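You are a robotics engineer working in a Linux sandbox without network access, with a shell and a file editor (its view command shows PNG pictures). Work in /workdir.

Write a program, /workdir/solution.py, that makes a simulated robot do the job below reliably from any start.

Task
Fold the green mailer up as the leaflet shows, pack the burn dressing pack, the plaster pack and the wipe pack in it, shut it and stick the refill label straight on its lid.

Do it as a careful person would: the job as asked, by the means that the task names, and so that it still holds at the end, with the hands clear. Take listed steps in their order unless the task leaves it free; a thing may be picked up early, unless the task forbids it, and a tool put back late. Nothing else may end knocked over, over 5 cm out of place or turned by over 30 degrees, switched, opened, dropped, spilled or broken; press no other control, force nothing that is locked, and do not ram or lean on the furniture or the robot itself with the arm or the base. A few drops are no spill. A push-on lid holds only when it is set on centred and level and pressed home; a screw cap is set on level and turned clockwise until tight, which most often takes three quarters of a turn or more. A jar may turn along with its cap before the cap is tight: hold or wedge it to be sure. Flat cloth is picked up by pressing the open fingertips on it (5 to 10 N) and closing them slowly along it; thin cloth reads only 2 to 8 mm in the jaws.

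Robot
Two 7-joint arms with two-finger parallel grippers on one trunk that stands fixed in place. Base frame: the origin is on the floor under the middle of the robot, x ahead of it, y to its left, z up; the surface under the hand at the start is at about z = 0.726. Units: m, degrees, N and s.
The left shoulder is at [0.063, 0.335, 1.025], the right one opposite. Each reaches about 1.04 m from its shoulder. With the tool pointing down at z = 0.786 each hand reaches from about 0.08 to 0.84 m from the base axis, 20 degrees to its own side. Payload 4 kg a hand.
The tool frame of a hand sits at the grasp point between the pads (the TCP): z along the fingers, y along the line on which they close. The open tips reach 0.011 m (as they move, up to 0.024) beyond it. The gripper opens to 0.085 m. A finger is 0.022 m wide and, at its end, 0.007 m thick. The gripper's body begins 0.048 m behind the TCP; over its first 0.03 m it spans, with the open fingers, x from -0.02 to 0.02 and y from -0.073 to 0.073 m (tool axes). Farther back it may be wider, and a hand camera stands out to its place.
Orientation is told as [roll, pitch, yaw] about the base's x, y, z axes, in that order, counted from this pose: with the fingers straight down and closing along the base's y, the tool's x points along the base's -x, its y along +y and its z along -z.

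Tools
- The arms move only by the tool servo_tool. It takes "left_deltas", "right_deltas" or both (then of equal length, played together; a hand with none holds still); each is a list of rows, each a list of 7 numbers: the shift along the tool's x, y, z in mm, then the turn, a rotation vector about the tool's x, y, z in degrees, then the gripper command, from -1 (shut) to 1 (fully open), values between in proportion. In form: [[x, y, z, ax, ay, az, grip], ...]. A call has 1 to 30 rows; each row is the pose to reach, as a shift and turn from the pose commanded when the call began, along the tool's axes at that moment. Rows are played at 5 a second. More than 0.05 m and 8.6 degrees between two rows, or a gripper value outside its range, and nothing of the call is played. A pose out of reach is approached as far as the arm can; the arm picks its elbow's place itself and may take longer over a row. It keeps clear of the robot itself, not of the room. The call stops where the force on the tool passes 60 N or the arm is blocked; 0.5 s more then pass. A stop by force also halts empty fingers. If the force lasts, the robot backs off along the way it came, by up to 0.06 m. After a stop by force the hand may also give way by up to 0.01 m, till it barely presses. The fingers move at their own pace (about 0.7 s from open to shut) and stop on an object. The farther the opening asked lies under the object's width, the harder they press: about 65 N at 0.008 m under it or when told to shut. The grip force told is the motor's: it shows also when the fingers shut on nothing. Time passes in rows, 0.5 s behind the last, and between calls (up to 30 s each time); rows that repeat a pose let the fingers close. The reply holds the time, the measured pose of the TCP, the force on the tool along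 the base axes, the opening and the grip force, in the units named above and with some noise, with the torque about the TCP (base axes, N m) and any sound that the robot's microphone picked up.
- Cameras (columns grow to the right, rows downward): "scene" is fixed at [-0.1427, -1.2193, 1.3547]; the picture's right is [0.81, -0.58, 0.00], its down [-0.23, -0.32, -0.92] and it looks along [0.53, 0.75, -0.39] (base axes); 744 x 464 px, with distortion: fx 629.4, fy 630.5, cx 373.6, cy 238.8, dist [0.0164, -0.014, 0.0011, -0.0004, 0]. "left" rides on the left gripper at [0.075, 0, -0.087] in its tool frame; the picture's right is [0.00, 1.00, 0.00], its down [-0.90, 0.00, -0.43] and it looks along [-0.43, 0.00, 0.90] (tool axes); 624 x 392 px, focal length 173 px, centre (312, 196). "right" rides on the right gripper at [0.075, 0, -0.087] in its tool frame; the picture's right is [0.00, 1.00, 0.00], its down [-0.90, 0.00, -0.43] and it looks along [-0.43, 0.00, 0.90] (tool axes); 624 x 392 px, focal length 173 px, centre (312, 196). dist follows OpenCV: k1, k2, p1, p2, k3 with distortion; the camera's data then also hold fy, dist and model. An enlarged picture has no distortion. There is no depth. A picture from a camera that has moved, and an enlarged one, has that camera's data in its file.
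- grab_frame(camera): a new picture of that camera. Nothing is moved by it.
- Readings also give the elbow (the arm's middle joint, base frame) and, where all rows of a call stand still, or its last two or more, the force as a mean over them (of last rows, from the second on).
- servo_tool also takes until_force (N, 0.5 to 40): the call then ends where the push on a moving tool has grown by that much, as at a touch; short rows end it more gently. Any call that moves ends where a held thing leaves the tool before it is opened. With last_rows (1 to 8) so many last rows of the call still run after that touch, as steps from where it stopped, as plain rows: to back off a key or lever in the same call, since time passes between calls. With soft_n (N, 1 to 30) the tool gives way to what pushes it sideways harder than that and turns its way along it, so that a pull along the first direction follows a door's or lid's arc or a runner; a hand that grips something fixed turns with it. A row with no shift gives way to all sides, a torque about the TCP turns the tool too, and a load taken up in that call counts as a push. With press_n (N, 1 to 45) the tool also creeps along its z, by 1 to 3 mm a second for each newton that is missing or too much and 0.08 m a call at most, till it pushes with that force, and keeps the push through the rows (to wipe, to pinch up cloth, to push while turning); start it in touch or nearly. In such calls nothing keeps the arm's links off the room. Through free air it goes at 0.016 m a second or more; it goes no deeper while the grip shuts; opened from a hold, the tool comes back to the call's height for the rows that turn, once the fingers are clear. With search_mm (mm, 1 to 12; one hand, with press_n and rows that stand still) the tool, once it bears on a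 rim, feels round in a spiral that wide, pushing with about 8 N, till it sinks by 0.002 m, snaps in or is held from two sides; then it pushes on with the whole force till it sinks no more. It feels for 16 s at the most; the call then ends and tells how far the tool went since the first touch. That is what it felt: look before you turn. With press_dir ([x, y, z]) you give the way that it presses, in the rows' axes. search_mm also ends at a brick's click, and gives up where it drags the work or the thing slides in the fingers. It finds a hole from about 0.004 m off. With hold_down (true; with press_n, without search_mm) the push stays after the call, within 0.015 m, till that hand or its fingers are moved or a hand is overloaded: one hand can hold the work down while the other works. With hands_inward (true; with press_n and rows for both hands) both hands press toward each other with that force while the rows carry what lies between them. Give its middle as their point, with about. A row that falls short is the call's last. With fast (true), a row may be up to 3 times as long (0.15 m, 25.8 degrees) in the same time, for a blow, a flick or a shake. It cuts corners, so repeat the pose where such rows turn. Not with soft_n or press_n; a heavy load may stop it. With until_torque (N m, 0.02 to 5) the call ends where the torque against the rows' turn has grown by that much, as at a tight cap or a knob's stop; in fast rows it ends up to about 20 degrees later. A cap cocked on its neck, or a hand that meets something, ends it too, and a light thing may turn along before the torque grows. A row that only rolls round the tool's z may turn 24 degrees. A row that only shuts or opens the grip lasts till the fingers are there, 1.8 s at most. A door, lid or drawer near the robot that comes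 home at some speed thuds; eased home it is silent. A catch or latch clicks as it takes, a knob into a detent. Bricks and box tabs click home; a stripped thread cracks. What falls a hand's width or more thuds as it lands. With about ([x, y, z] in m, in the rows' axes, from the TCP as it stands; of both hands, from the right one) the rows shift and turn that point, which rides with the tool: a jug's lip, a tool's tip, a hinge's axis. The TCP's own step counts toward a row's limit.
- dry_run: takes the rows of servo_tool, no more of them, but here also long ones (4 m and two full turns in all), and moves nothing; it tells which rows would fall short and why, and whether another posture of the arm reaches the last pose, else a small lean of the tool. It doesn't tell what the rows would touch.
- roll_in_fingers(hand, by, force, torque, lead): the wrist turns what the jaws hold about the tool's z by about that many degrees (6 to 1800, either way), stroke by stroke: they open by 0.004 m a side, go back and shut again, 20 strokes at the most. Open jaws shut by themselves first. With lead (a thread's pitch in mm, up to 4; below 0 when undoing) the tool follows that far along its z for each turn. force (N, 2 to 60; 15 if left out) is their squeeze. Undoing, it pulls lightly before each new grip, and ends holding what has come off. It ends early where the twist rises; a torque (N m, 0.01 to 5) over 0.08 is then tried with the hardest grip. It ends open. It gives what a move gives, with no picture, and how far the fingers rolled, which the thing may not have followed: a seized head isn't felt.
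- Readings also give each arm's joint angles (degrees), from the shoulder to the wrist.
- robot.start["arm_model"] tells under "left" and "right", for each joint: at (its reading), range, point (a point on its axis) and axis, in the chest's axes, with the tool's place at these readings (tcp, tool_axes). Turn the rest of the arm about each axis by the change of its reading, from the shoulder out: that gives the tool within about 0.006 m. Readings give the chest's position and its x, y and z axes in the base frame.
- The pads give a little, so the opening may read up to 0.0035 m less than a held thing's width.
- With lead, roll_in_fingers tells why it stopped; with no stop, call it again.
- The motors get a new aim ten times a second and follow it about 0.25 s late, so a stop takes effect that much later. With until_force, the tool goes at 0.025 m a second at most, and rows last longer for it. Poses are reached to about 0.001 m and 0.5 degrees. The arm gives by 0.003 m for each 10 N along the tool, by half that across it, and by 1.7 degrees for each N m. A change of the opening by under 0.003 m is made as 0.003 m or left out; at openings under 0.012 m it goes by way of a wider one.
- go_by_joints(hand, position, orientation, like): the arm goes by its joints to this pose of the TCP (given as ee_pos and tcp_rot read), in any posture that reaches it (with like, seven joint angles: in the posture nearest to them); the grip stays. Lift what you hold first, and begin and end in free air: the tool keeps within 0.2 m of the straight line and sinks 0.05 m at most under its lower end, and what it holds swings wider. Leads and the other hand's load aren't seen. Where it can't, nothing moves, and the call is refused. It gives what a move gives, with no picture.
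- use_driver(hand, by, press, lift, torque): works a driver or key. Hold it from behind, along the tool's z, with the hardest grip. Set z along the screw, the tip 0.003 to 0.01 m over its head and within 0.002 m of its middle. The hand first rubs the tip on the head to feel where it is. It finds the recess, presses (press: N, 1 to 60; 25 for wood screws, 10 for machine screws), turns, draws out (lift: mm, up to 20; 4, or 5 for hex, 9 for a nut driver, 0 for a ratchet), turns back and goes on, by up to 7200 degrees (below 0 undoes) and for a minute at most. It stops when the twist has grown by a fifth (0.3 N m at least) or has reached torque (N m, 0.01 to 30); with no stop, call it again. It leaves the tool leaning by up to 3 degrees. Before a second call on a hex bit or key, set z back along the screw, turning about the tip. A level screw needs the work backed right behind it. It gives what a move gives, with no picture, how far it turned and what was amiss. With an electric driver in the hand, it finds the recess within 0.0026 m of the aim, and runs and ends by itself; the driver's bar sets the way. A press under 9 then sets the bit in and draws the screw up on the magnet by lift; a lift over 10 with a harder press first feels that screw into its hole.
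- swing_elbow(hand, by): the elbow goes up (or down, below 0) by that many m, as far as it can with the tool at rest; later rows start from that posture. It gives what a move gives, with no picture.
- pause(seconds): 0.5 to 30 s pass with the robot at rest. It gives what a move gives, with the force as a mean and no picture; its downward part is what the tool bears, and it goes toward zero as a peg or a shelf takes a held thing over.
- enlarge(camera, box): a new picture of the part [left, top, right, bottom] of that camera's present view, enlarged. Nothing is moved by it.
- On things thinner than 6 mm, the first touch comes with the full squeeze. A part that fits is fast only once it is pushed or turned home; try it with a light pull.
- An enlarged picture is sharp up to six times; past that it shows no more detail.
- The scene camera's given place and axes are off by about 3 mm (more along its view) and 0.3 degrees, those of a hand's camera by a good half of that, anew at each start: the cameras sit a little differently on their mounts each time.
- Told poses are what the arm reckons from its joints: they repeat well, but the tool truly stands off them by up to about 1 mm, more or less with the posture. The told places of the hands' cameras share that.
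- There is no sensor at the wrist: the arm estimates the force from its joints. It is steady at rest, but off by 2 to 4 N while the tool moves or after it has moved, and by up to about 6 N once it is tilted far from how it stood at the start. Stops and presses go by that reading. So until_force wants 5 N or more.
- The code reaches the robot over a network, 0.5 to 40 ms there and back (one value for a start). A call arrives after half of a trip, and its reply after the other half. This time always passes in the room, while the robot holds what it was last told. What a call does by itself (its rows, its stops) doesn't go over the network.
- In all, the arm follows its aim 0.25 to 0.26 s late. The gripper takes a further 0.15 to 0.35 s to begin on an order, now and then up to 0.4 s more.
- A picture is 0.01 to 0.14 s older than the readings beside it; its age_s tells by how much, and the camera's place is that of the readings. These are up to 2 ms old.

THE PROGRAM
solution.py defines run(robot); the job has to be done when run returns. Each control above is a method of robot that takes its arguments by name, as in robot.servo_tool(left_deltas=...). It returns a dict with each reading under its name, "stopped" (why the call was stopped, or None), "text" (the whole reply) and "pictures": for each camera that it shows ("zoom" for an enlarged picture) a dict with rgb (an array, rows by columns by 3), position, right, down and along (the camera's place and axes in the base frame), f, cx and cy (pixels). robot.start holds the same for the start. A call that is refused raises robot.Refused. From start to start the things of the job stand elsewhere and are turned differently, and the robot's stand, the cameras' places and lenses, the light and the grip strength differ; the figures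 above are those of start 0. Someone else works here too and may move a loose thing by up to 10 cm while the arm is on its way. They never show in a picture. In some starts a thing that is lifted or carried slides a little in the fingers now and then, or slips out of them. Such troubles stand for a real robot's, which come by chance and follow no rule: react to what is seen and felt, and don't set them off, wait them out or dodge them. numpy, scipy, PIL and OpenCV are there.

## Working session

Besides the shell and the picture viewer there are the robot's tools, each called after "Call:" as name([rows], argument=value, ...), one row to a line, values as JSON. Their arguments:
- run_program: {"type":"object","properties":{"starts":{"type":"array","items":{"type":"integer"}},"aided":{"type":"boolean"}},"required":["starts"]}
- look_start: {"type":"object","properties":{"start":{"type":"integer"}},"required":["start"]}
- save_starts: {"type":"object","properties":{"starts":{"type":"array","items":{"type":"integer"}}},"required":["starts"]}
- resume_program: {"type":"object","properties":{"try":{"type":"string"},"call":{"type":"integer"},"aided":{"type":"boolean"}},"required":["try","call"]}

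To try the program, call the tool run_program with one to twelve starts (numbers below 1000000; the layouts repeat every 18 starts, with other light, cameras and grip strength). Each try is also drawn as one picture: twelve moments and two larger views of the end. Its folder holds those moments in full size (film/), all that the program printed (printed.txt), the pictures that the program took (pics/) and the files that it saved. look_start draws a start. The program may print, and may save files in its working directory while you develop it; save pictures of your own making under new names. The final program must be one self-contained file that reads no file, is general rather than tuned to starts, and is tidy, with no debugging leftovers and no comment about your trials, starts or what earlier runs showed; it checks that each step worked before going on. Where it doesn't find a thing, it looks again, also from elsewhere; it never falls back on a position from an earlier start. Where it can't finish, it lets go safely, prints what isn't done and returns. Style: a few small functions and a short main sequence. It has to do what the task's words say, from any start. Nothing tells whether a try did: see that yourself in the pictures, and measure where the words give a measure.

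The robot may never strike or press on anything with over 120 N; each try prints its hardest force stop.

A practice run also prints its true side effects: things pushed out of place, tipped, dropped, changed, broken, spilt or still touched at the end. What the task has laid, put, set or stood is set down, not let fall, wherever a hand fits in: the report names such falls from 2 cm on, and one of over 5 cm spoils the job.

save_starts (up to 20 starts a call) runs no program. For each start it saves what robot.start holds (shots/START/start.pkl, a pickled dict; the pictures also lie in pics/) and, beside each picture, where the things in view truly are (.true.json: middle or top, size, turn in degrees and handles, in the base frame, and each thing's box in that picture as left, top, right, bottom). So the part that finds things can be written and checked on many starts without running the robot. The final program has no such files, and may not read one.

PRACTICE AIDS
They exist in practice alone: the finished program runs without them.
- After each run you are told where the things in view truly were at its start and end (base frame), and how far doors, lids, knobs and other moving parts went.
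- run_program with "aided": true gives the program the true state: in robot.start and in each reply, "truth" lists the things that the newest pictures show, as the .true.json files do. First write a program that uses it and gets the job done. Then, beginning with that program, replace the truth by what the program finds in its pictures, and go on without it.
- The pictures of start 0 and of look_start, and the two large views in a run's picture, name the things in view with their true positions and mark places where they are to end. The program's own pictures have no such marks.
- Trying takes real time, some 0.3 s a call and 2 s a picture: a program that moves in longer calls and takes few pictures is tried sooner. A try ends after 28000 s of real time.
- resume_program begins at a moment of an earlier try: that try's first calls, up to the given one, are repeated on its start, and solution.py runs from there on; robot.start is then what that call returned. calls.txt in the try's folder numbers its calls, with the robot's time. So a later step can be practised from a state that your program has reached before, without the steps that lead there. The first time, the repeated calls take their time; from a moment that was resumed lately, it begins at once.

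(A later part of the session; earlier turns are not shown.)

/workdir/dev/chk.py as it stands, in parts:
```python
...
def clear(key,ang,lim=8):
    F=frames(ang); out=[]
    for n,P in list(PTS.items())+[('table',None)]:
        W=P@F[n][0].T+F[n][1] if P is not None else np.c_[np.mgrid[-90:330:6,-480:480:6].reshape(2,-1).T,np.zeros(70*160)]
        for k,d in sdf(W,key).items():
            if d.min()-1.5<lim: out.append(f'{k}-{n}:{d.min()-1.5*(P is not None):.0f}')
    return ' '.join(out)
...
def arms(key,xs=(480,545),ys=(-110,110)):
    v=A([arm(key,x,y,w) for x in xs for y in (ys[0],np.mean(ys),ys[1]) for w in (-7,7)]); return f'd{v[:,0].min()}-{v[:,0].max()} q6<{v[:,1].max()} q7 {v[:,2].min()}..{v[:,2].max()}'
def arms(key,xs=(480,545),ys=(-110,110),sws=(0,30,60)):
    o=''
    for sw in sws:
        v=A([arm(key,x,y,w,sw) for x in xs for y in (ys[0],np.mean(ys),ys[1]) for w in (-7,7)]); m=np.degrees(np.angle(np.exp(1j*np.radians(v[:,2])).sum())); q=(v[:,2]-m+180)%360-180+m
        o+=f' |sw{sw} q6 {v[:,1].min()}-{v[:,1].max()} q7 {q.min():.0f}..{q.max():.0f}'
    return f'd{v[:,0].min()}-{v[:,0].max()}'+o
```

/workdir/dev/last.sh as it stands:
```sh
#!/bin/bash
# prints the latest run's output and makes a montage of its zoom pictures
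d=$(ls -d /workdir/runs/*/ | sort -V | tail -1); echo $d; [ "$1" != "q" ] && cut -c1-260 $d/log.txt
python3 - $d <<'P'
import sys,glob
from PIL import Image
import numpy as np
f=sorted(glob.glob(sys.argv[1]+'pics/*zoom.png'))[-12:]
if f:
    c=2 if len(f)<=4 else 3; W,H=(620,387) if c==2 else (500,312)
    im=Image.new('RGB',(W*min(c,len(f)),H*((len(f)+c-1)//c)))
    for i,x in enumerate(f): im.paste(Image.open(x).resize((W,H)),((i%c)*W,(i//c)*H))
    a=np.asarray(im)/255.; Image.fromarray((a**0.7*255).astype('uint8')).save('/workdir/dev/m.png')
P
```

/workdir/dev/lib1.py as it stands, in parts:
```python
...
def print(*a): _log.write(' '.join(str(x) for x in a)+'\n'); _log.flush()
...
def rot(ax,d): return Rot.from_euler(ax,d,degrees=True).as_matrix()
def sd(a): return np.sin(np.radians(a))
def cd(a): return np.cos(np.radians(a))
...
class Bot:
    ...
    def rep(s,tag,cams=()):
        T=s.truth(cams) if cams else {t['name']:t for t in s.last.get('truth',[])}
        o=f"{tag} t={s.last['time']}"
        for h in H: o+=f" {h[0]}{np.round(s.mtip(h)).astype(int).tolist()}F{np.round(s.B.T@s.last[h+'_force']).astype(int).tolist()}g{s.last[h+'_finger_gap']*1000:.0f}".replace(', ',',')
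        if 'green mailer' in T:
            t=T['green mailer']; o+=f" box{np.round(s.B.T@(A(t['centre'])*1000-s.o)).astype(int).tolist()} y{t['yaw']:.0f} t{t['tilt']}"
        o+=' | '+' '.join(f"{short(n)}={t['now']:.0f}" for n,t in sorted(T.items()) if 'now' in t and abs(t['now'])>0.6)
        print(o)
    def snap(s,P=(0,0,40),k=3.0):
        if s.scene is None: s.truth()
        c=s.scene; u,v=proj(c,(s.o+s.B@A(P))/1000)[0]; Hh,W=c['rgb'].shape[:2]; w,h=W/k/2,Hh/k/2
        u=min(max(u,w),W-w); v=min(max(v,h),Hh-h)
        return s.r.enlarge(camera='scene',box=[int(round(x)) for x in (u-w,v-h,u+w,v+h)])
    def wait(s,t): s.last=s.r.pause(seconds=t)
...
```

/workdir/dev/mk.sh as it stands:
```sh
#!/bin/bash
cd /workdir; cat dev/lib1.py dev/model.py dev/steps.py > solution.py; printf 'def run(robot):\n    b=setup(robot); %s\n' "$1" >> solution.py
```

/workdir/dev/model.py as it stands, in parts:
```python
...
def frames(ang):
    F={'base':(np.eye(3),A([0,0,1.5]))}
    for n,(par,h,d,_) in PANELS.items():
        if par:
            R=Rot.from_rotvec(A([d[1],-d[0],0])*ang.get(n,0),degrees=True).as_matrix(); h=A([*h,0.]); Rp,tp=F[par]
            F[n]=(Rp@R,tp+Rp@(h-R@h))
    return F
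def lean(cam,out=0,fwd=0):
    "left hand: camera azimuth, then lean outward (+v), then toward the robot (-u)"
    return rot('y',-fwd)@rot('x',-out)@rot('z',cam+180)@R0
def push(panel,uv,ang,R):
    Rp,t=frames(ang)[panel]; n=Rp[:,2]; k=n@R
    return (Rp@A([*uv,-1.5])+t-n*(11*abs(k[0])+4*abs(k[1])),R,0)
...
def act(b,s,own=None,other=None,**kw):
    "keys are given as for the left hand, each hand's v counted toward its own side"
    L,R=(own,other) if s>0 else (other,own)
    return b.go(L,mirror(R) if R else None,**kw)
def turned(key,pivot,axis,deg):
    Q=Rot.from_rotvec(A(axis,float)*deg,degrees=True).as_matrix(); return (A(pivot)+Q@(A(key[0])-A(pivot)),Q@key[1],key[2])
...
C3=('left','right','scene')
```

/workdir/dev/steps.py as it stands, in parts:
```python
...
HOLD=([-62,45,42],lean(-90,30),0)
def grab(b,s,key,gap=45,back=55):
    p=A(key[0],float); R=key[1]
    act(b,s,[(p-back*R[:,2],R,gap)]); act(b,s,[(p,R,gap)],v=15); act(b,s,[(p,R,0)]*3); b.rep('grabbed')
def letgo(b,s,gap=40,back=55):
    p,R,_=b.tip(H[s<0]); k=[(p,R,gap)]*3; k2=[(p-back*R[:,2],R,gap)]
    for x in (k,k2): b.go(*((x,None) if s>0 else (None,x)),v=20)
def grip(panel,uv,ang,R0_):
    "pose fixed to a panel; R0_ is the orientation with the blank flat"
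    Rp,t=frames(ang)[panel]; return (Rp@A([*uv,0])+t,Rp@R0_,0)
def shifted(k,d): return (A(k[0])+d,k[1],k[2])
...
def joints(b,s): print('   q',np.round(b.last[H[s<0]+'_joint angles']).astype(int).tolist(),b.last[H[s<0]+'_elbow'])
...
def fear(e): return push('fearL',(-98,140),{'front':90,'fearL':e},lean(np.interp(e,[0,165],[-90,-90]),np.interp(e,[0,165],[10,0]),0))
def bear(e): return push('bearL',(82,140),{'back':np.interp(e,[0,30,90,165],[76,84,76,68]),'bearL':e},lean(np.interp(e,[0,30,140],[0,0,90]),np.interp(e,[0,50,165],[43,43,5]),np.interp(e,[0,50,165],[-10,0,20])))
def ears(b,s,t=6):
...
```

```bash
cd /workdir && sed -i 's/np.interp(e,\[0,30,140\],\[0,0,90\]),np.interp(e,\[0,50,165\],\[43,43,5\]),np.interp(e,\[0,50,165\],\[-10,0,20\])/np.interp(e,[0,30,140],[0,0,80]),np.interp(e,[0,55,165],[45,45,5]),np.interp(e,[0,50,165],[-10,3,20])/' dev/steps.py && dev/mk.sh 'back(b); grab(b,1,HOLD); ears(b,-1)'
```

```text
(no output)
```

Call:
resume_program(try="019_start12", call=21, aided=true)

```text
start 12: the program ran to its end; ended at 153 s after 62 calls; force stops 0; side effects: refill front is still touched; picture: runs/020_start12/film.png
truly, at the start (base frame, m): green mailer middle [0.617, 0.078, 0.726], turned -88.0 degrees; burn dressing pack middle [0.692, -0.373, 0.737], turned 144.0 degrees; green mailer inside top [0.621, 0.078, 0.728], turned -88.0 degrees; plaster pack middle [0.741, -0.306, 0.737], turned 142.0 degrees; wipe pack middle [0.642, -0.442, 0.737], turned 146.0 degrees; refill label middle [0.638, 0.397, 0.8], turned -102.0 degrees; green mailer right inner wall middle [0.624, -0.13, 0.726], turned to 0.0 degrees (shut 90.0, open 0.0); green mailer right front ear middle [0.527, -0.047, 0.726], turned to -0.0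 degrees (shut 90.0, open 0.0); green mailer right wall top middle [0.623, -0.092, 0.726], turned to 0.0 degrees (shut 90.0, open 0.0); green mailer left front ear middle [0.519, 0.198, 0.726], turned to -0.0 degrees (shut 90.0, open 0.0); green mailer front wall middle [0.522, 0.075, 0.726], turned to 0.0 degrees (shut 90.0, open 0.0); green mailer right outer wall middle [0.621, -0.055, 0.726], turned to 0.0 degrees (shut 90.0, open 0.0); refill tray middle [0.692, -0.373, 0.732], turned 144.0 degrees; green mailer left outer wall middle [0.613, 0.211, 0.726], turned to 0.0 degrees (shut 90.0, open 0.0); green mailer left wall top middle [0.612, 0.249, 0.726], turned to 0.0 degrees (shut 90.0, open 0.0); green mailer left inner wall middle [0.611, 0.286, 0.726], turned to 0.0 degrees (shut 90.0, open 0.0)
truly, at the end (base frame, m): green mailer middle [0.586, 0.061, 0.726], turned -94.0 degrees; burn dressing pack middle [0.692, -0.373, 0.737], turned 144.0 degrees; green mailer inside top [0.59, 0.06, 0.728], turned -94.0 degrees; plaster pack middle [0.741, -0.306, 0.737], turned 142.0 degrees; wipe pack middle [0.642, -0.442, 0.737], turned 146.0 degrees; refill label middle [0.638, 0.397, 0.8], turned -102.0 degrees; green mailer front wall middle [0.525, 0.065, 0.761], turned to 89.7 degrees (shut 90.0, open 0.0); green mailer left front ear middle [0.533, 0.187, 0.76], turned to 0.7 degrees (shut 90.0, open 0.0); green mailer right inner wall middle [0.571, -0.147, 0.727], turned to 0.0 degrees (shut 90.0, open 0.0); green mailer right wall top middle [0.574, -0.11, 0.726], turned to 0.0 degrees (shut 90.0, open 0.0); green mailer left outer wall middle [0.595, 0.193, 0.727], turned to 0.1 degrees (shut 90.0, open 0.0); green mailer right outer wall middle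 [0.577, -0.072, 0.726], turned to 0.1 degrees (shut 90.0, open 0.0); green mailer right back ear middle [0.631, -0.035, 0.768], turned to 95.3 degrees (shut 90.0, open 0.0); green mailer right front ear middle [0.545, -0.026, 0.76], turned to 101.7 degrees (shut 90.0, open 0.0); green mailer right lid wing middle [0.696, -0.06, 0.843], turned to 0.0 degrees (shut 90.0, open 0.0); green mailer left wall top middle [0.598, 0.231, 0.727], turned to 0.9 degrees (shut 90.0, open 0.0)
truly, parts that move: green mailer right inner wall turns from 90 (shut) to 0 (open) degrees: 0 at the start, 0 to 0 on the way, 0 at the end; green mailer right front ear turns from 90 (shut) to 0 (open) degrees: -0 at the start, -0 to 172 on the way, 101.7 at the end; green mailer right wall top turns from 90 (shut) to 0 (open) degrees: 0 at the start, 0 to 0 on the way, 0 at the end; green mailer left front ear turns from 90 (shut) to 0 (open) degrees: -0 at the start, -0 to 0.7 on the way, 0.7 at the end; green mailer front wall turns from 90 (shut) to 0 (open) degrees: 0 at the start, 0 to 132.8 on the way, 89.7 at the end; green mailer right outer wall turns from 90 (shut) to 0 (open) degrees: 0 at the start, 0 to 1.3 on the way, 0.1 at the end; green mailer left outer wall turns from 90 (shut) to 0 (open) degrees: 0 at the start, 0 to 2.3 on the way, 0.1 at the end; green mailer left wall top turns from 90 (shut) to 0 (open) degrees: 0 at the start, 0 to 5.1 on the way, 0.9 at the end
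```

```bash
cd /workdir && dev/last.sh
```

```text
/workdir/runs/020_start12/
grabbed t=62.8 l[-62,45,42]F[-1,0,-1]g3 r[-36,-216,149]F[1,-1,2]g0 box[0, 1, 2] y-90 t0 | F=90
rolled t=65.1 l[-34,80,81]F[-1,2,0]g3 r[-36,-216,150]F[1,-1,2]g0 box[3, 7, 50] y-112 t15 | F=86 liw=4 low=2 lwt=5
grabbed t=72.2 l[-34,80,81]F[-1,3,0]g3 r[53,-146,86]F[1,-2,3]g3 box[4, 8, 54] y-112 t15 | F=89 low=2 lwt=3
   q [-2, 76, 11, 65, -75, 99, 47] [0.469, -0.35, 1.123]
back90 t=81.8 l[-60,230,129]F[-1,1,1]g0 r[116,-129,44]F[2,0,3]g3 box[62, 3, 2] y-94 t0 | B=89 F=77 lfe=1 rbe=-2
   q [4, 66, 11, 75, -75, 71, 137] [0.444, -0.3109, 1.1958]
back137 t=85.6 l[-60,230,129]F[-1,1,1]g0 r[99,-127,32]F[3,1,5]g3 box[69, 3, 4] y-90 t1 | B=136 F=77 lfe=1 llw=1 rbe=-2 row=1
   q [-40, 94, -66, 102, -25, 0, 176] [0.3741, -0.609, 1.0011]
back done t=99.7 l[-60,230,129]F[-1,1,1]g0 r[108,-179,74]F[1,1,1]g40 box[49, 1, 2] y-94 t0 | B=76 lfe=1 liw=1 lwt=1 rbe=1
grabbed t=113.4 l[-62,45,42]F[-1,1,-1]g3 r[-107,-397,251]F[1,0,1]g0 box[1, 2, 2] y-94 t0 | B=74 F=90 lbe=-1 lfe=1 liw=1 llw=1 lwt=1
   q [11, 43, -21, 102, 11, 32, 51] [0.3419, -0.2791, 1.3331]
fear t=121.8 l[-62,45,42]F[-2,2,1]g3 r[-41,-54,38]F[4,-1,0]g0 box[0, 2, 2] y-94 t0 | B=73 F=90 lbe=-1 lfe=1 lwt=1 rbe=1 rfe=172
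   q [28, 54, -14, 74, 14, 54, 41] [0.3609, -0.1778, 1.276]
behind t=135.4 l[-62,45,42]F[0,1,1]g3 r[103,-140,19]F[3,1,0]g0 box[1, 2, 2] y-94 t0 | B=72 F=90 lfe=1 lwt=1 rbe=1 rfe=102
   q [-7, 72, -19, 57, -32, 62, 10] [0.455, -0.386, 1.158]
bear90 t=139.8 l[-62,45,42]F[-1,2,0]g3 r[23,-105,33]F[2,-1,0]g0 box[1, 2, 2] y-94 t0 | B=76 F=90 lfe=1 lwt=1 rbe=88 rfe=102
   q [4, 51, -14, 96, -49, 25, -12] [0.3849, -0.313, 1.2909]
bear t=142.4 l[-62,45,42]F[0,1,0]g3 r[54,-52,27]F[2,0,1]g0 box[1, 2, 2] y-94 t0 | B=65 F=90 lfe=1 rbe=162 rfe=102
   q [54, 56, 36, 84, -41, 32, -87] [0.2729, -0.05, 1.2558]
ears done t=152.6 l[-62,45,42]F[-1,1,1]g3 r[8,-180,89]F[2,0,2]g0 box[1, 2, 2] y-94 t0 | F=90 lfe=1 lwt=1 rbe=95 rfe=102
```

View /workdir/dev/m.png

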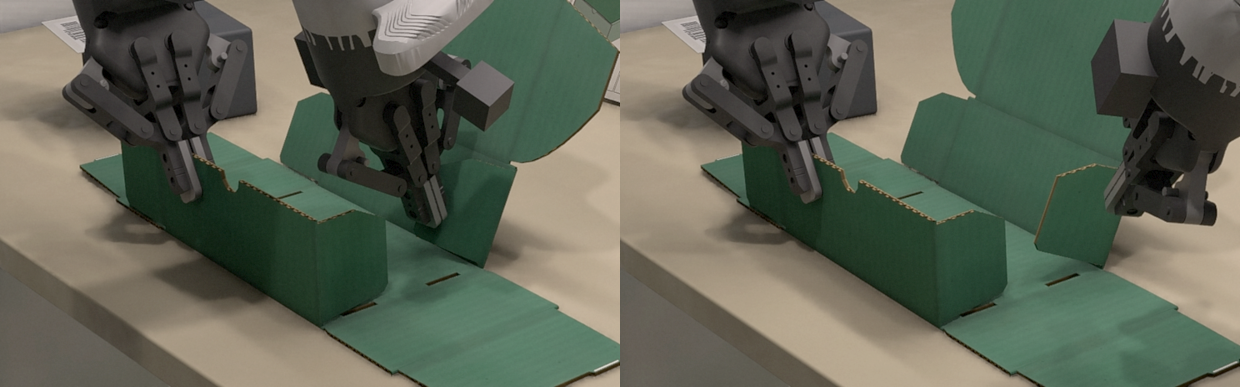

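```bash
cd /workdir
cat >> dev/steps.py <<'E'
def face(panel,uv,ang,side=-1.5):
    Rp,t=frames(ang)[panel]; return Rp@A([*uv,side])+t
def chain(al,be): return {'outerL':al,'topL':be/2,'innerL':be/2}
SU=-22
def upper(al,be,gap,L,d=44,fwd=8):
    R=lean(0,L,fwd); return (face('innerL',(SU,174.3+d),chain(al,be))-R[:,1]*gap/2,R,gap)
def vee(al,be,d=40,fwd=8,sq=0):
    pi=face('innerL',(SU,174.3+d),chain(al,be)); po=face('outerL',(SU,167.3-d),chain(al,be)); y=po-pi
    return ((pi+po)/2,lean(0,np.degrees(np.arctan2(-y[2],y[1])),fwd),max(0,np.linalg.norm(y)-sq))
def side(b,s,pivot=200,roll=7):
    R=lean(0,52,8)
    E=lambda a,d:(A([SU,98.4+141*cd(a),141*sd(a)])+d*R[:,2]-7*R[:,1],R,0)
    act(b,s,[([SU,265,70],R,0),([SU,265,12],)],[turned(HOLD,(0,pivot,0),(-1,0,0),roll)]); b.rep('rolled',C3); joints(b,s)
    act(b,s,[E(13,24)],v=12); act(b,s,None,[HOLD],w=3); b.rep('under',C3); b.snap()
    act(b,s,[E(a,26-a/6) for a in range(15,41,5)]+[upper(a,0,0,52,48) for a in (45,52,60)],v=10); b.rep('a60',C3)
    act(b,s,[upper(a,0,(a-60)/30*80,52,46) for a in (70,80,90)],v=10); b.rep('a90',C3); b.snap()
    act(b,s,[upper(90,be,80,52,np.interp(be,[0,60],[46,40])) for be in (15,30,45,60)],v=8); b.rep('b60',C3); b.snap(); joints(b,s)
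    for bb in ((70,80,90,100),(110,120,130,140),(150,160,170,180)):
        act(b,s,[vee(90,be) for be in bb],v=4,w=2); b.rep(f'b{bb[-1]}',C3); b.snap()
    k=vee(90,180,sq=3); act(b,s,[k]*4); b.rep('squeezed',C3)
    letgo(b,s,40,70); b.rep('released',C3); b.snap()
E
dev/mk.sh 'side(b,-1)'
```

```text
(no output)
```

Call:
resume_program(try="020_start12", call=62, aided=true)

```text
start 12: the program ran to its end; ended at 150 s after 52 calls; force stops 0; side effects: refill front is still touched; picture: runs/021_start12/film.png
truly, at the start (base frame, m): green mailer middle [0.617, 0.078, 0.726], turned -88.0 degrees; burn dressing pack middle [0.692, -0.373, 0.737], turned 144.0 degrees; green mailer inside top [0.621, 0.078, 0.728], turned -88.0 degrees; plaster pack middle [0.741, -0.306, 0.737], turned 142.0 degrees; wipe pack middle [0.642, -0.442, 0.737], turned 146.0 degrees; refill label middle [0.638, 0.397, 0.8], turned -102.0 degrees; green mailer right inner wall middle [0.624, -0.13, 0.726], turned to 0.0 degrees (shut 90.0, open 0.0); green mailer right front ear middle [0.527, -0.047, 0.726], turned to -0.0 degrees (shut 90.0, open 0.0); green mailer right wall top middle [0.623, -0.092, 0.726], turned to 0.0 degrees (shut 90.0, open 0.0); green mailer left front ear middle [0.519, 0.198, 0.726], turned to -0.0 degrees (shut 90.0, open 0.0); green mailer front wall middle [0.522, 0.075, 0.726], turned to 0.0 degrees (shut 90.0, open 0.0); green mailer right outer wall middle [0.621, -0.055, 0.726], turned to 0.0 degrees (shut 90.0, open 0.0); refill tray middle [0.692, -0.373, 0.732], turned 144.0 degrees; green mailer left outer wall middle [0.613, 0.211, 0.726], turned to 0.0 degrees (shut 90.0, open 0.0); green mailer left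 wall top middle [0.612, 0.249, 0.726], turned to 0.0 degrees (shut 90.0, open 0.0); green mailer left inner wall middle [0.611, 0.286, 0.726], turned to 0.0 degrees (shut 90.0, open 0.0)
truly, at the end (base frame, m): green mailer middle [0.586, 0.063, 0.726], turned -94.0 degrees; burn dressing pack middle [0.692, -0.373, 0.737], turned 144.0 degrees; green mailer inside top [0.59, 0.063, 0.728], turned -94.0 degrees; plaster pack middle [0.741, -0.306, 0.737], turned 142.0 degrees; wipe pack middle [0.642, -0.442, 0.737], turned 146.0 degrees; refill label middle [0.638, 0.397, 0.8], turned -102.0 degrees; green mailer front wall middle [0.525, 0.067, 0.761], turned to 89.9 degrees (shut 90.0, open 0.0); green mailer left front ear middle [0.533, 0.189, 0.76], turned to 0.7 degrees (shut 90.0, open 0.0); green mailer right front ear middle [0.546, -0.03, 0.76], turned to 88.9 degrees (shut 90.0, open 0.0); green mailer left outer wall middle [0.595, 0.196, 0.727], turned to 0.5 degrees (shut 90.0, open 0.0); green mailer right outer wall middle [0.578, -0.07, 0.727], turned to 0.0 degrees (shut 90.0, open 0.0); green mailer right lid wing middle [0.682, -0.056, 0.849], turned to 0.0 degrees (shut 90.0, open 0.0); green mailer right back ear middle [0.65, -0.064, 0.758], turned to 0.9 degrees (shut 90.0, open 0.0); green mailer left wall top middle [0.597, 0.233, 0.727], turned to 1.2 degrees (shut 90.0, open 0.0); green mailer right wall top middle [0.575, -0.107, 0.728], turned to 23.5 degrees (shut 90.0, open 0.0); green mailer back wall middle [0.659, 0.058, 0.759], turned to 71.5 degrees (shut 90.0, open 0.0)
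truly, parts that move: green mailer right inner wall turns from 90 (shut) to 0 (open) degrees: 0 at the start, -0.5 to 11.7 on the way, -0.5 at the end; green mailer right front ear turns from 90 (shut) to 0 (open) degrees: -0 at the start, -0 to 172 on the way, 88.9 at the end; green mailer right wall top turns from 90 (shut) to 0 (open) degrees: 0 at the start, 0 to 23.5 on the way, 23.5 at the end; green mailer left front ear turns from 90 (shut) to 0 (open) degrees: -0 at the start, -0 to 0.7 on the way, 0.7 at the end; green mailer front wall turns from 90 (shut) to 0 (open) degrees: 0 at the start, 0 to 90 on the way, 89.9 at the end; green mailer right outer wall turns from 90 (shut) to 0 (open) degrees: 0 at the start, 0 to 2.1 on the way, 0 at the end; green mailer left outer wall turns from 90 (shut) to 0 (open) degrees: 0 at the start, 0 to 2.3 on the way, 0.5 at the end; green mailer left wall top turns from 90 (shut) to 0 (open) degrees: 0 at the start, 0 to 5.1 on the way, 1.2 at the end
```

```bash
cd /workdir && dev/last.sh
```

```text
/workdir/runs/021_start12/
rolled t=125.5 l[-62,51,61]F[-2,1,1]g3 r[-23,-265,12]F[1,1,3]g0 box[1, 3, 22] y-94 t7 | B=72 F=86 lbe=-1 lfe=1 low=2 lwt=2 rfe=89
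   q [-40, 68, -37, 102, -35, 32, 53] [0.3509, -0.5861, 1.189]
under t=128.2 l[-62,45,42]F[-1,2,2]g3 r[-20,-221,11]F[2,-2,-1]g0 box[1, 2, 2] y-94 t0 | B=72 F=90 lbe=-1 lfe=1 low=1 lwt=1 rfe=89 riw=12 row=2 rwt=13
a60 t=132.2 l[-62,45,42]F[-1,1,1]g3 r[-23,-162,108]F[1,-2,2]g0 box[1, 2, 2] y-94 t0 | F=90 lfe=1 low=1 lwt=1 rbe=1 rfe=89 rwt=24
a90 t=134.0 l[-62,45,42]F[-1,0,2]g3 r[-19,-124,92]F[2,0,2]g80 box[1, 2, 2] y-94 t0 | F=90 lfe=1 lwt=1 rbe=1 rfe=89 rwt=24
b60 t=136.4 l[-62,45,42]F[-1,1,2]g3 r[-18,-86,66]F[2,0,2]g80 box[1, 2, 2] y-94 t0 | B=72 F=90 lfe=1 rbe=1 rfe=89 rwt=24
   q [-21, 65, -46, 103, -44, 16, 44] [0.4109, -0.4752, 1.2069]
b100 t=140.2 l[-62,45,42]F[-1,1,2]g3 r[-23,-77,50]F[2,-1,1]g62 box[1, 2, 2] y-94 t0 | B=72 F=90 lfe=1 rbe=1 rfe=89 rwt=24
b140 t=143.2 l[-62,45,42]F[-1,1,2]g3 r[-23,-82,37]F[3,-1,1]g37 box[1, 2, 2] y-94 t0 | B=72 F=90 lfe=1 lwt=1 rbe=1 rfe=89 rwt=24
b180 t=146.3 l[-62,45,42]F[0,0,2]g3 r[-23,-95,30]F[2,0,0]g10 box[1, 2, 2] y-94 t0 | B=72 F=90 lfe=1 lwt=1 rbe=1 rfe=89 rwt=24
squeezed t=147.7 l[-62,45,42]F[0,1,2]g3 r[-23,-95,30]F[2,-1,0]g6 box[1, 2, 2] y-94 t0 | B=72 F=90 lfe=1 lwt=1 rbe=1 rfe=89 rwt=24
released t=150.2 l[-62,45,42]F[-1,1,1]g3 r[-33,-95,99]F[1,1,2]g40 box[1, 2, 2] y-94 t0 | B=72 F=90 lfe=1 lwt=1 rbe=1 rfe=89 rwt=24
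```

View /workdir/dev/m.png

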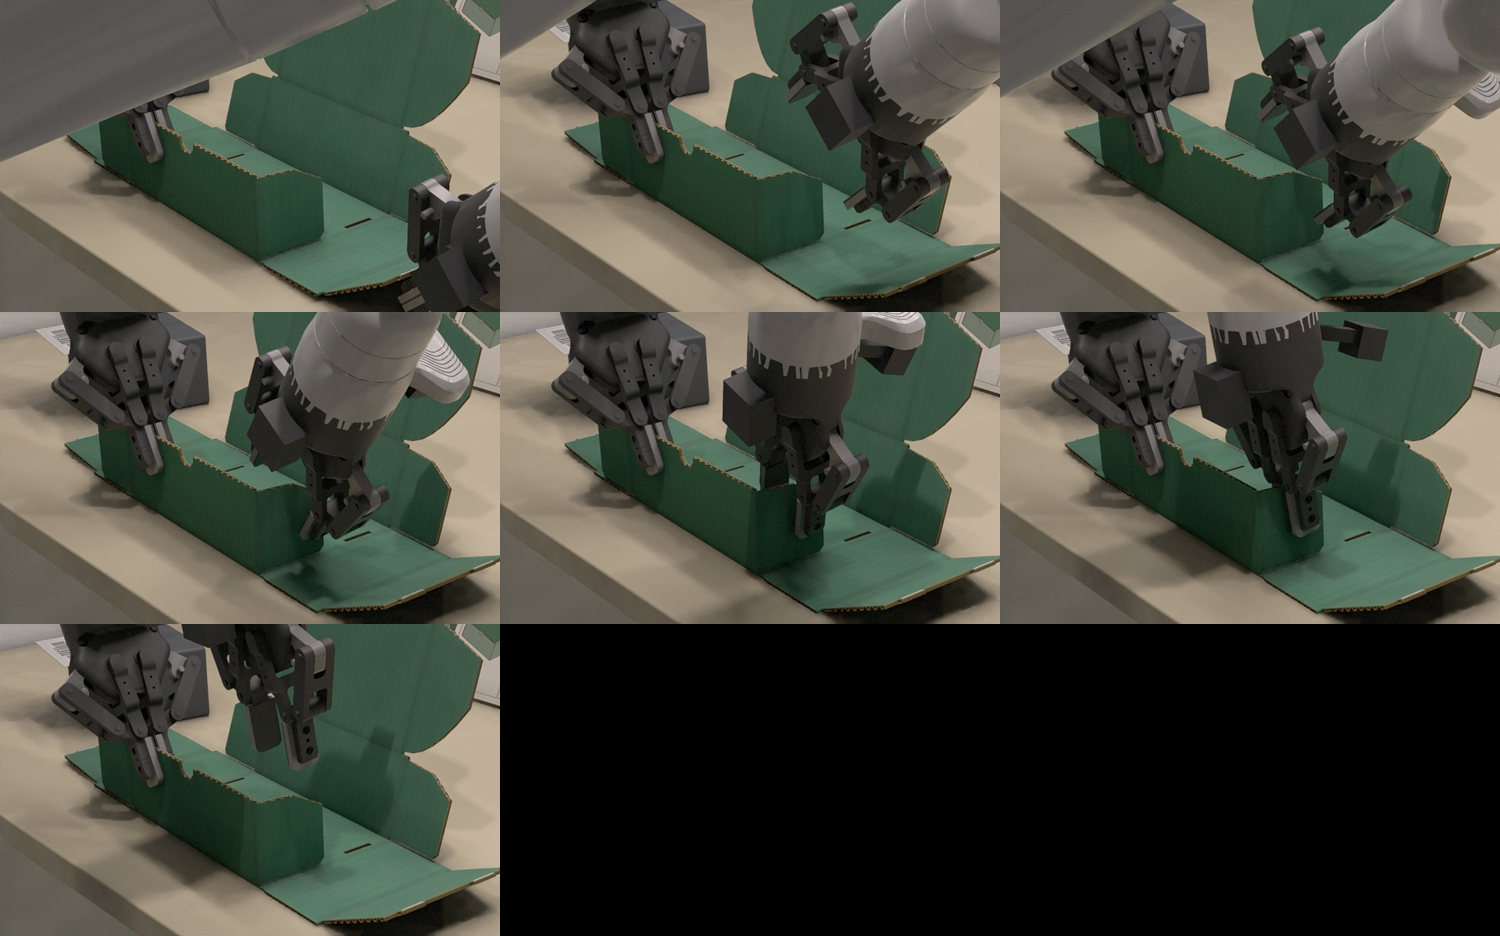

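```bash
cd /workdir
echo 'tail -1 $d/calls.txt' >> dev/last.sh; tail -1 runs/020*/calls.txt; python3 - <<'E'
s=open('dev/steps.py').read()
s=s[:s.index('SU=-22')]+'''SU=-12
def vlean(L,fwd=15): return rot('x',-L)@lean(0,0,fwd)
def jaw(v,z,L,gap):
    "by the outer fingertip"
    R=vlean(L); return (A([SU,v,z])+R[:,1]*gap/2,R,gap)
def carry(al,phi): return grip('innerL',(SU,222),chain(al,phi-al),vlean(90))
def side(b,s,pivot=200,roll=12):
    act(b,s,[([SU,260,150],vlean(60),40)],[turned(HOLD,(0,pivot,0),(-1,0,0),roll)]); b.rep('rolled',C3)
    up=lambda k,f:turned(k,(0,-pivot,0),(1,0,0),roll*f)
    grab(b,s,up(carry(0,0),1),gap=40,back=35); joints(b,s)
    fs=(.25,.5,.75,1)
    act(b,s,[up(carry(35*f,40*f),1-f) for f in fs],[turned(HOLD,(0,pivot,0),(-1,0,0),roll*(1-f)) for f in fs],w=5)
    act(b,s,[carry(a,min(a+5,95)) for a in (45,55,65,75,85,92,98)],w=5); b.rep('a98',C3); b.snap(); b.wait(4)
    act(b,s,[carry(a,a) for a in (85,75,65,58)],w=5); letgo(b,s,40,40); b.rep('rest',C3)
    act(b,s,[jaw(240,70,65,64),jaw(240,20,66,64)]); joints(b,s)
    act(b,s,[jaw(190,22,66,64),jaw(150,36,66,64),jaw(125,37,66,64)],v=12); b.rep('touch',C3); b.snap()
    for kk in (((101,37,62,64),(100,36,45,64)),((100,35,35,60),(100,34,25,52)),((100,33,18,43),(100,32,12,34)),((100,30,5,21),(100,28,0,10))):
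        act(b,s,[jaw(*k) for k in kk],v=5,w=3); b.rep(f'L{kk[-1][2]}',C3); b.snap()
    act(b,s,[jaw(98.5,28,0,7)]*4); b.rep('squeezed',C3)
    letgo(b,s,40,70); b.rep('released',C3); b.snap()
'''
open('dev/steps.py','w').write(s)
exec(open('/workdir/dev/chk.py').read()); exec(s)
k=turned(carry(0,0),(0,-200,0),(1,0,0),12); k=(k[0]-35*k[1][:,2],k[1],40); print(arms(k,(600,),(-180,140),(0,30)))
for k in (jaw(240,20,66,64),jaw(100,36,45,64),jaw(100,34,25,52),jaw(100,28,0,10),carry(98,95)): print(k[0].round(),clear(k,{'front':90,'back':90,'fearL':90,'bearL':90,**chain(90,180)},3),arms(k,(600,),(-180,140),(0,30)))
E
dev/mk.sh 'side(b,-1)'
```

```text
83 152.7 s enlarge
d397-628 |sw0 q6 77-97 q7 -95..-57 |sw30 q6 51-84 q7 -105..-46
[-12. 227.  49.] link-table:-1 d409-607 |sw0 q6 65-84 q7 -95..-62 |sw30 q6 39-70 q7 -111..-48
[-12.  77.  59.] pad-fearL:2 pad-outerL:-1 d421-531 |sw0 q6 27-52 q7 -82..-54 |sw30 q6 11-32 q7 -145..-34
[-12.  76.  45.] pad-fearL:2 pad-outerL:-1 d422-561 |sw0 q6 13-32 q7 -63..21 |sw30 q6 9-23 q7 1..102
[-12.  95.  28.] pad-outerL:0 link-outerL:2 pad-topL:2 link-topL:3 pad-innerL:-0 link-innerL:2 d449-614 |sw0 q6 17-45 q7 7..63 |sw30 q6 34-56 q7 59..87
[-12.  84. 124.]  d480-654 |sw0 q6 33-65 q7 18..60 |sw30 q6 47-73 q7 51..76
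```

Call:
resume_program(try="020_start12", call=83, aided=true)

```text
start 12: the program ran to its end; ended at 191 s after 59 calls; force stops 0; side effects: refill front is still touched; refill right inner is still touched; picture: runs/022_start12/film.png
truly, at the start (base frame, m): green mailer middle [0.617, 0.078, 0.726], turned -88.0 degrees; burn dressing pack middle [0.692, -0.373, 0.737], turned 144.0 degrees; green mailer inside top [0.621, 0.078, 0.728], turned -88.0 degrees; plaster pack middle [0.741, -0.306, 0.737], turned 142.0 degrees; wipe pack middle [0.642, -0.442, 0.737], turned 146.0 degrees; refill label middle [0.638, 0.397, 0.8], turned -102.0 degrees; green mailer right inner wall middle [0.624, -0.13, 0.726], turned to 0.0 degrees (shut 90.0, open 0.0); green mailer right front ear middle [0.527, -0.047, 0.726], turned to -0.0 degrees (shut 90.0, open 0.0); green mailer right wall top middle [0.623, -0.092, 0.726], turned to 0.0 degrees (shut 90.0, open 0.0); green mailer left front ear middle [0.519, 0.198, 0.726], turned to -0.0 degrees (shut 90.0, open 0.0); green mailer front wall middle [0.522, 0.075, 0.726], turned to 0.0 degrees (shut 90.0, open 0.0); green mailer right outer wall middle [0.621, -0.055, 0.726], turned to 0.0 degrees (shut 90.0, open 0.0); refill tray middle [0.692, -0.373, 0.732], turned 144.0 degrees; green mailer left outer wall middle [0.613, 0.211, 0.726], turned to 0.0 degrees (shut 90.0, open 0.0); green mailer left wall top middle [0.612, 0.249, 0.726], turned to 0.0 degrees (shut 90.0, open 0.0); green mailer left inner wall middle [0.611, 0.286, 0.726], turned to 0.0 degrees (shut 90.0, open 0.0)
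truly, at the end (base frame, m): green mailer middle [0.587, 0.063, 0.727], turned -94.0 degrees; burn dressing pack middle [0.692, -0.373, 0.737], turned 144.0 degrees; green mailer inside top [0.591, 0.063, 0.728], turned -94.0 degrees; plaster pack middle [0.741, -0.306, 0.737], turned 142.0 degrees; wipe pack middle [0.642, -0.442, 0.737], turned 146.0 degrees; refill label middle [0.638, 0.397, 0.8], turned -102.0 degrees; green mailer right inner wall middle [0.581, -0.03, 0.811], turned to 67.9 degrees (shut 90.0, open 0.0); green mailer front wall middle [0.526, 0.067, 0.761], turned to 89.8 degrees (shut 90.0, open 0.0); green mailer right wall top middle [0.579, -0.061, 0.794], turned to 19.4 degrees (shut 90.0, open 0.0); green mailer left front ear middle [0.534, 0.19, 0.76], turned to 0.7 degrees (shut 90.0, open 0.0); green mailer right front ear middle [0.547, -0.023, 0.76], turned to 101.7 degrees (shut 90.0, open 0.0); green mailer right outer wall middle [0.58, -0.048, 0.758], turned to 67.7 degrees (shut 90.0, open 0.0); green mailer right back ear middle [0.631, -0.036, 0.768], turned to 86.2 degrees (shut 90.0, open 0.0); green mailer left outer wall middle [0.596, 0.196, 0.727], turned to 0.4 degrees (shut 90.0, open 0.0); green mailer left wall top middle [0.598, 0.234, 0.728], turned to 1.2 degrees (shut 90.0, open 0.0); green mailer back wall middle [0.663, 0.058, 0.758], turned to 64.9 degrees (shut 90.0, open 0.0)
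truly, parts that move: green mailer right inner wall turns from 90 (shut) to 0 (open) degrees: 0 at the start, 0 to 112.8 on the way, 67.9 at the end; green mailer right front ear turns from 90 (shut) to 0 (open) degrees: -0 at the start, -0 to 172 on the way, 101.7 at the end; green mailer right wall top turns from 90 (shut) to 0 (open) degrees: 0 at the start, -0.6 to 51.6 on the way, 19.4 at the end; green mailer left front ear turns from 90 (shut) to 0 (open) degrees: -0 at the start, -0 to 0.7 on the way, 0.7 at the end; green mailer front wall turns from 90 (shut) to 0 (open) degrees: 0 at the start, 0 to 90 on the way, 89.8 at the end; green mailer right outer wall turns from 90 (shut) to 0 (open) degrees: 0 at the start, 0 to 90.9 on the way, 67.7 at the end; green mailer left outer wall turns from 90 (shut) to 0 (open) degrees: 0 at the start, 0 to 2 on the way, 0.4 at the end; green mailer left wall top turns from 90 (shut) to 0 (open) degrees: 0 at the start, 0 to 5.1 on the way, 1.2 at the end
```

```bash
cd /workdir && dev/last.sh
```

```text
/workdir/runs/022_start12/
rolled t=154.2 l[-62,57,73]F[-2,2,0]g3 r[-12,-261,150]F[2,1,3]g40 box[0, 6, 38] y-94 t12 | B=64 F=85 lbe=-1 lfe=1 liw=4 low=2 lwt=5 rfe=102
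grabbed t=157.6 l[-63,57,73]F[-1,2,0]g3 r[-12,-213,89]F[3,1,2]g3 box[0, 6, 42] y-94 t12 | B=65 F=90 lbe=-1 lfe=1 low=2 lwt=2 rfe=102
   q [-57, 92, -61, 108, -31, 22, 51] [0.2831, -0.6871, 1.0181]
a98 t=162.9 l[-63,47,42]F[-3,4,1]g3 r[-12,-88,129]F[3,-5,8]g3 box[0, 4, 2] y-94 t0 | F=90 lfe=1 lwt=1 rbe=95 rfe=108 riw=1 row=91 rwt=5
rest t=171.7 l[-62,45,42]F[-2,1,1]g3 r[-23,-185,139]F[3,-1,3]g40 box[0, 1, 2] y-94 t0 | B=65 F=90 lbe=-1 lfe=1 lwt=1 rfe=102 riw=1 row=49 rwt=1
   q [-51, 82, -52, 109, -47, 20, 64] [0.3172, -0.657, 1.091]
touch t=176.6 l[-62,45,42]F[-1,1,0]g3 r[-13,-112,67]F[1,-2,4]g64 box[1, 2, 2] y-94 t0 | B=65 F=90 lbe=-1 lfe=1 lwt=1 rbe=95 rfe=102 riw=2 row=91 rwt=3
L45 t=179.7 l[-62,47,42]F[-1,4,0]g3 r[-11,-78,64]F[3,-3,9]g66 box[1, 4, 2] y-94 t0 | B=65 F=90 lbe=-1 lfe=1 lwt=1 rbe=99 rfe=110 riw=24 row=91 rwt=52
L25 t=181.9 l[-62,47,42]F[-1,4,0]g3 r[-10,-75,57]F[4,-2,20]g56 box[1, 4, 2] y-94 t0 | B=65 F=90 lfe=1 rbe=93 rfe=103 riw=89 row=91 rwt=25
L12 t=183.6 l[-62,46,42]F[-1,3,1]g3 r[-10,-77,56]F[3,2,28]g50 box[1, 4, 2] y-93 t0 | B=65 F=90 lfe=1 rbe=89 rfe=102 riw=104 row=90 rwt=16
L0 t=185.8 l[-63,43,43]F[-2,-3,2]g3 r[-11,-90,39]F[6,6,16]g36 box[-1, 1, 2] y-94 t0 | B=65 F=90 lfe=1 lwt=1 rbe=90 rfe=102 riw=112 row=90
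squeezed t=187.2 l[-63,43,43]F[-2,-3,2]g3 r[-11,-90,40]F[6,5,16]g36 box[-1, 1, 2] y-94 t0 | B=65 F=90 lfe=1 lwt=1 rbe=89 rfe=102 riw=113 row=90
released t=190.6 l[-62,45,42]F[-1,1,0]g3 r[-31,-96,96]F[2,0,0]g40 box[1, 2, 2] y-94 t0 | B=65 F=90 lfe=1 lwt=1 rbe=86 rfe=102 riw=68 row=67 rwt=19
142 190.6 s enlarge
```

View /workdir/dev/m.png

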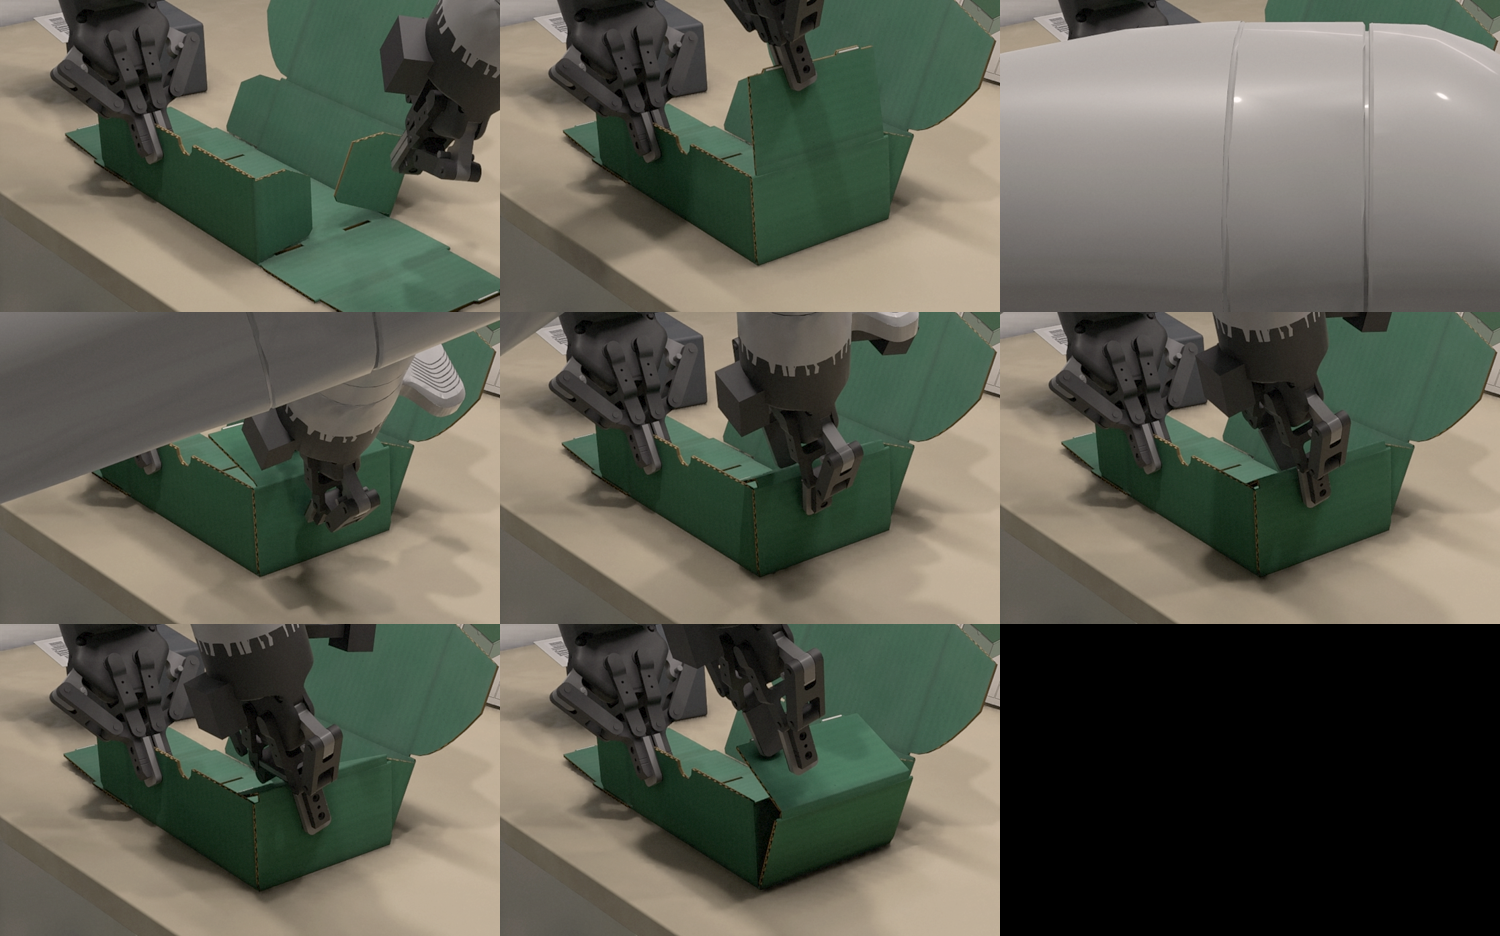

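```bash
cd /workdir
cat >> dev/steps.py <<'E'
def nudge(b,s,t=10):
    R=lean(-60,50,0); P=lambda a:push('back',(190,95),{'back':a},R)
    act(b,s,[shifted(P(55),[-30,90,0]),shifted(P(55),[0,70,0]),P(55)]); act(b,s,[P(a) for a in (65,75,85,95)],v=12); b.rep('nudged',C3); b.wait(t)
    act(b,s,[P(a) for a in (85,75,65)]+[shifted(P(65),[0,80,10])],v=12); b.rep('after',C3)
E
dev/mk.sh 'nudge(b,-1); side(b,-1)'
```

```text
(no output)
```

Call:
resume_program(try="020_start12", call=83, aided=true)

```text
start 12: the program ran to its end; ended at 213 s after 69 calls; force stops 0; side effects: refill front is still touched; refill right inner is still touched; picture: runs/023_start12/film.png
truly, at the start (base frame, m): green mailer middle [0.617, 0.078, 0.726], turned -88.0 degrees; burn dressing pack middle [0.692, -0.373, 0.737], turned 144.0 degrees; green mailer inside top [0.621, 0.078, 0.728], turned -88.0 degrees; plaster pack middle [0.741, -0.306, 0.737], turned 142.0 degrees; wipe pack middle [0.642, -0.442, 0.737], turned 146.0 degrees; refill label middle [0.638, 0.397, 0.8], turned -102.0 degrees; green mailer right inner wall middle [0.624, -0.13, 0.726], turned to 0.0 degrees (shut 90.0, open 0.0); green mailer right front ear middle [0.527, -0.047, 0.726], turned to -0.0 degrees (shut 90.0, open 0.0); green mailer right wall top middle [0.623, -0.092, 0.726], turned to 0.0 degrees (shut 90.0, open 0.0); green mailer left front ear middle [0.519, 0.198, 0.726], turned to -0.0 degrees (shut 90.0, open 0.0); green mailer front wall middle [0.522, 0.075, 0.726], turned to 0.0 degrees (shut 90.0, open 0.0); green mailer right outer wall middle [0.621, -0.055, 0.726], turned to 0.0 degrees (shut 90.0, open 0.0); refill tray middle [0.692, -0.373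, 0.732], turned 144.0 degrees; green mailer left outer wall middle [0.613, 0.211, 0.726], turned to 0.0 degrees (shut 90.0, open 0.0); green mailer left wall top middle [0.612, 0.249, 0.726], turned to 0.0 degrees (shut 90.0, open 0.0); green mailer left inner wall middle [0.611, 0.286, 0.726], turned to 0.0 degrees (shut 90.0, open 0.0)
truly, at the end (base frame, m): green mailer middle [0.587, 0.063, 0.726], turned -94.0 degrees; burn dressing pack middle [0.692, -0.373, 0.737], turned 144.0 degrees; green mailer inside top [0.591, 0.063, 0.728], turned -94.0 degrees; plaster pack middle [0.741, -0.306, 0.737], turned 142.0 degrees; wipe pack middle [0.642, -0.442, 0.737], turned 146.0 degrees; refill label middle [0.638, 0.397, 0.8], turned -102.0 degrees; green mailer right inner wall middle [0.58, -0.04, 0.804], turned to 69.3 degrees (shut 90.0, open 0.0); green mailer front wall middle [0.525, 0.067, 0.761], turned to 89.8 degrees (shut 90.0, open 0.0); green mailer left front ear middle [0.534, 0.189, 0.76], turned to 0.7 degrees (shut 90.0, open 0.0); green mailer right wall top middle [0.578, -0.072, 0.788], turned to 31.4 degrees (shut 90.0, open 0.0); green mailer right front ear middle [0.546, -0.026, 0.76], turned to 96.6 degrees (shut 90.0, open 0.0); green mailer right outer wall middle [0.579, -0.053, 0.756], turned to 57.9 degrees (shut 90.0, open 0.0); green mailer right back ear middle [0.624, -0.036, 0.766], turned to 86.3 degrees (shut 90.0, open 0.0); green mailer left outer wall middle [0.596, 0.196, 0.727], turned to 0.4 degrees (shut 90.0, open 0.0); green mailer right lid wing middle [0.667, -0.054, 0.853], turned to 18.7 degrees (shut 90.0, open 0.0); green mailer left wall top middle [0.598, 0.233, 0.727], turned to 1.2 degrees (shut 90.0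, open 0.0)
truly, parts that move: green mailer right inner wall turns from 90 (shut) to 0 (open) degrees: 0 at the start, -0.1 to 114.8 on the way, 69.3 at the end; green mailer right front ear turns from 90 (shut) to 0 (open) degrees: -0 at the start, -0 to 108.9 on the way, 96.6 at the end; green mailer right wall top turns from 90 (shut) to 0 (open) degrees: 0 at the start, -0.1 to 60 on the way, 31.4 at the end; green mailer left front ear turns from 90 (shut) to 0 (open) degrees: -0 at the start, -0 to 0.7 on the way, 0.7 at the end; green mailer front wall turns from 90 (shut) to 0 (open) degrees: 0 at the start, 0 to 90.7 on the way, 89.8 at the end; green mailer right outer wall turns from 90 (shut) to 0 (open) degrees: 0 at the start, 0 to 90.9 on the way, 57.9 at the end; green mailer left outer wall turns from 90 (shut) to 0 (open) degrees: 0 at the start, 0 to 2.1 on the way, 0.4 at the end; green mailer left wall top turns from 90 (shut) to 0 (open) degrees: 0 at the start, 0 to 5.1 on the way, 1.2 at the end
```

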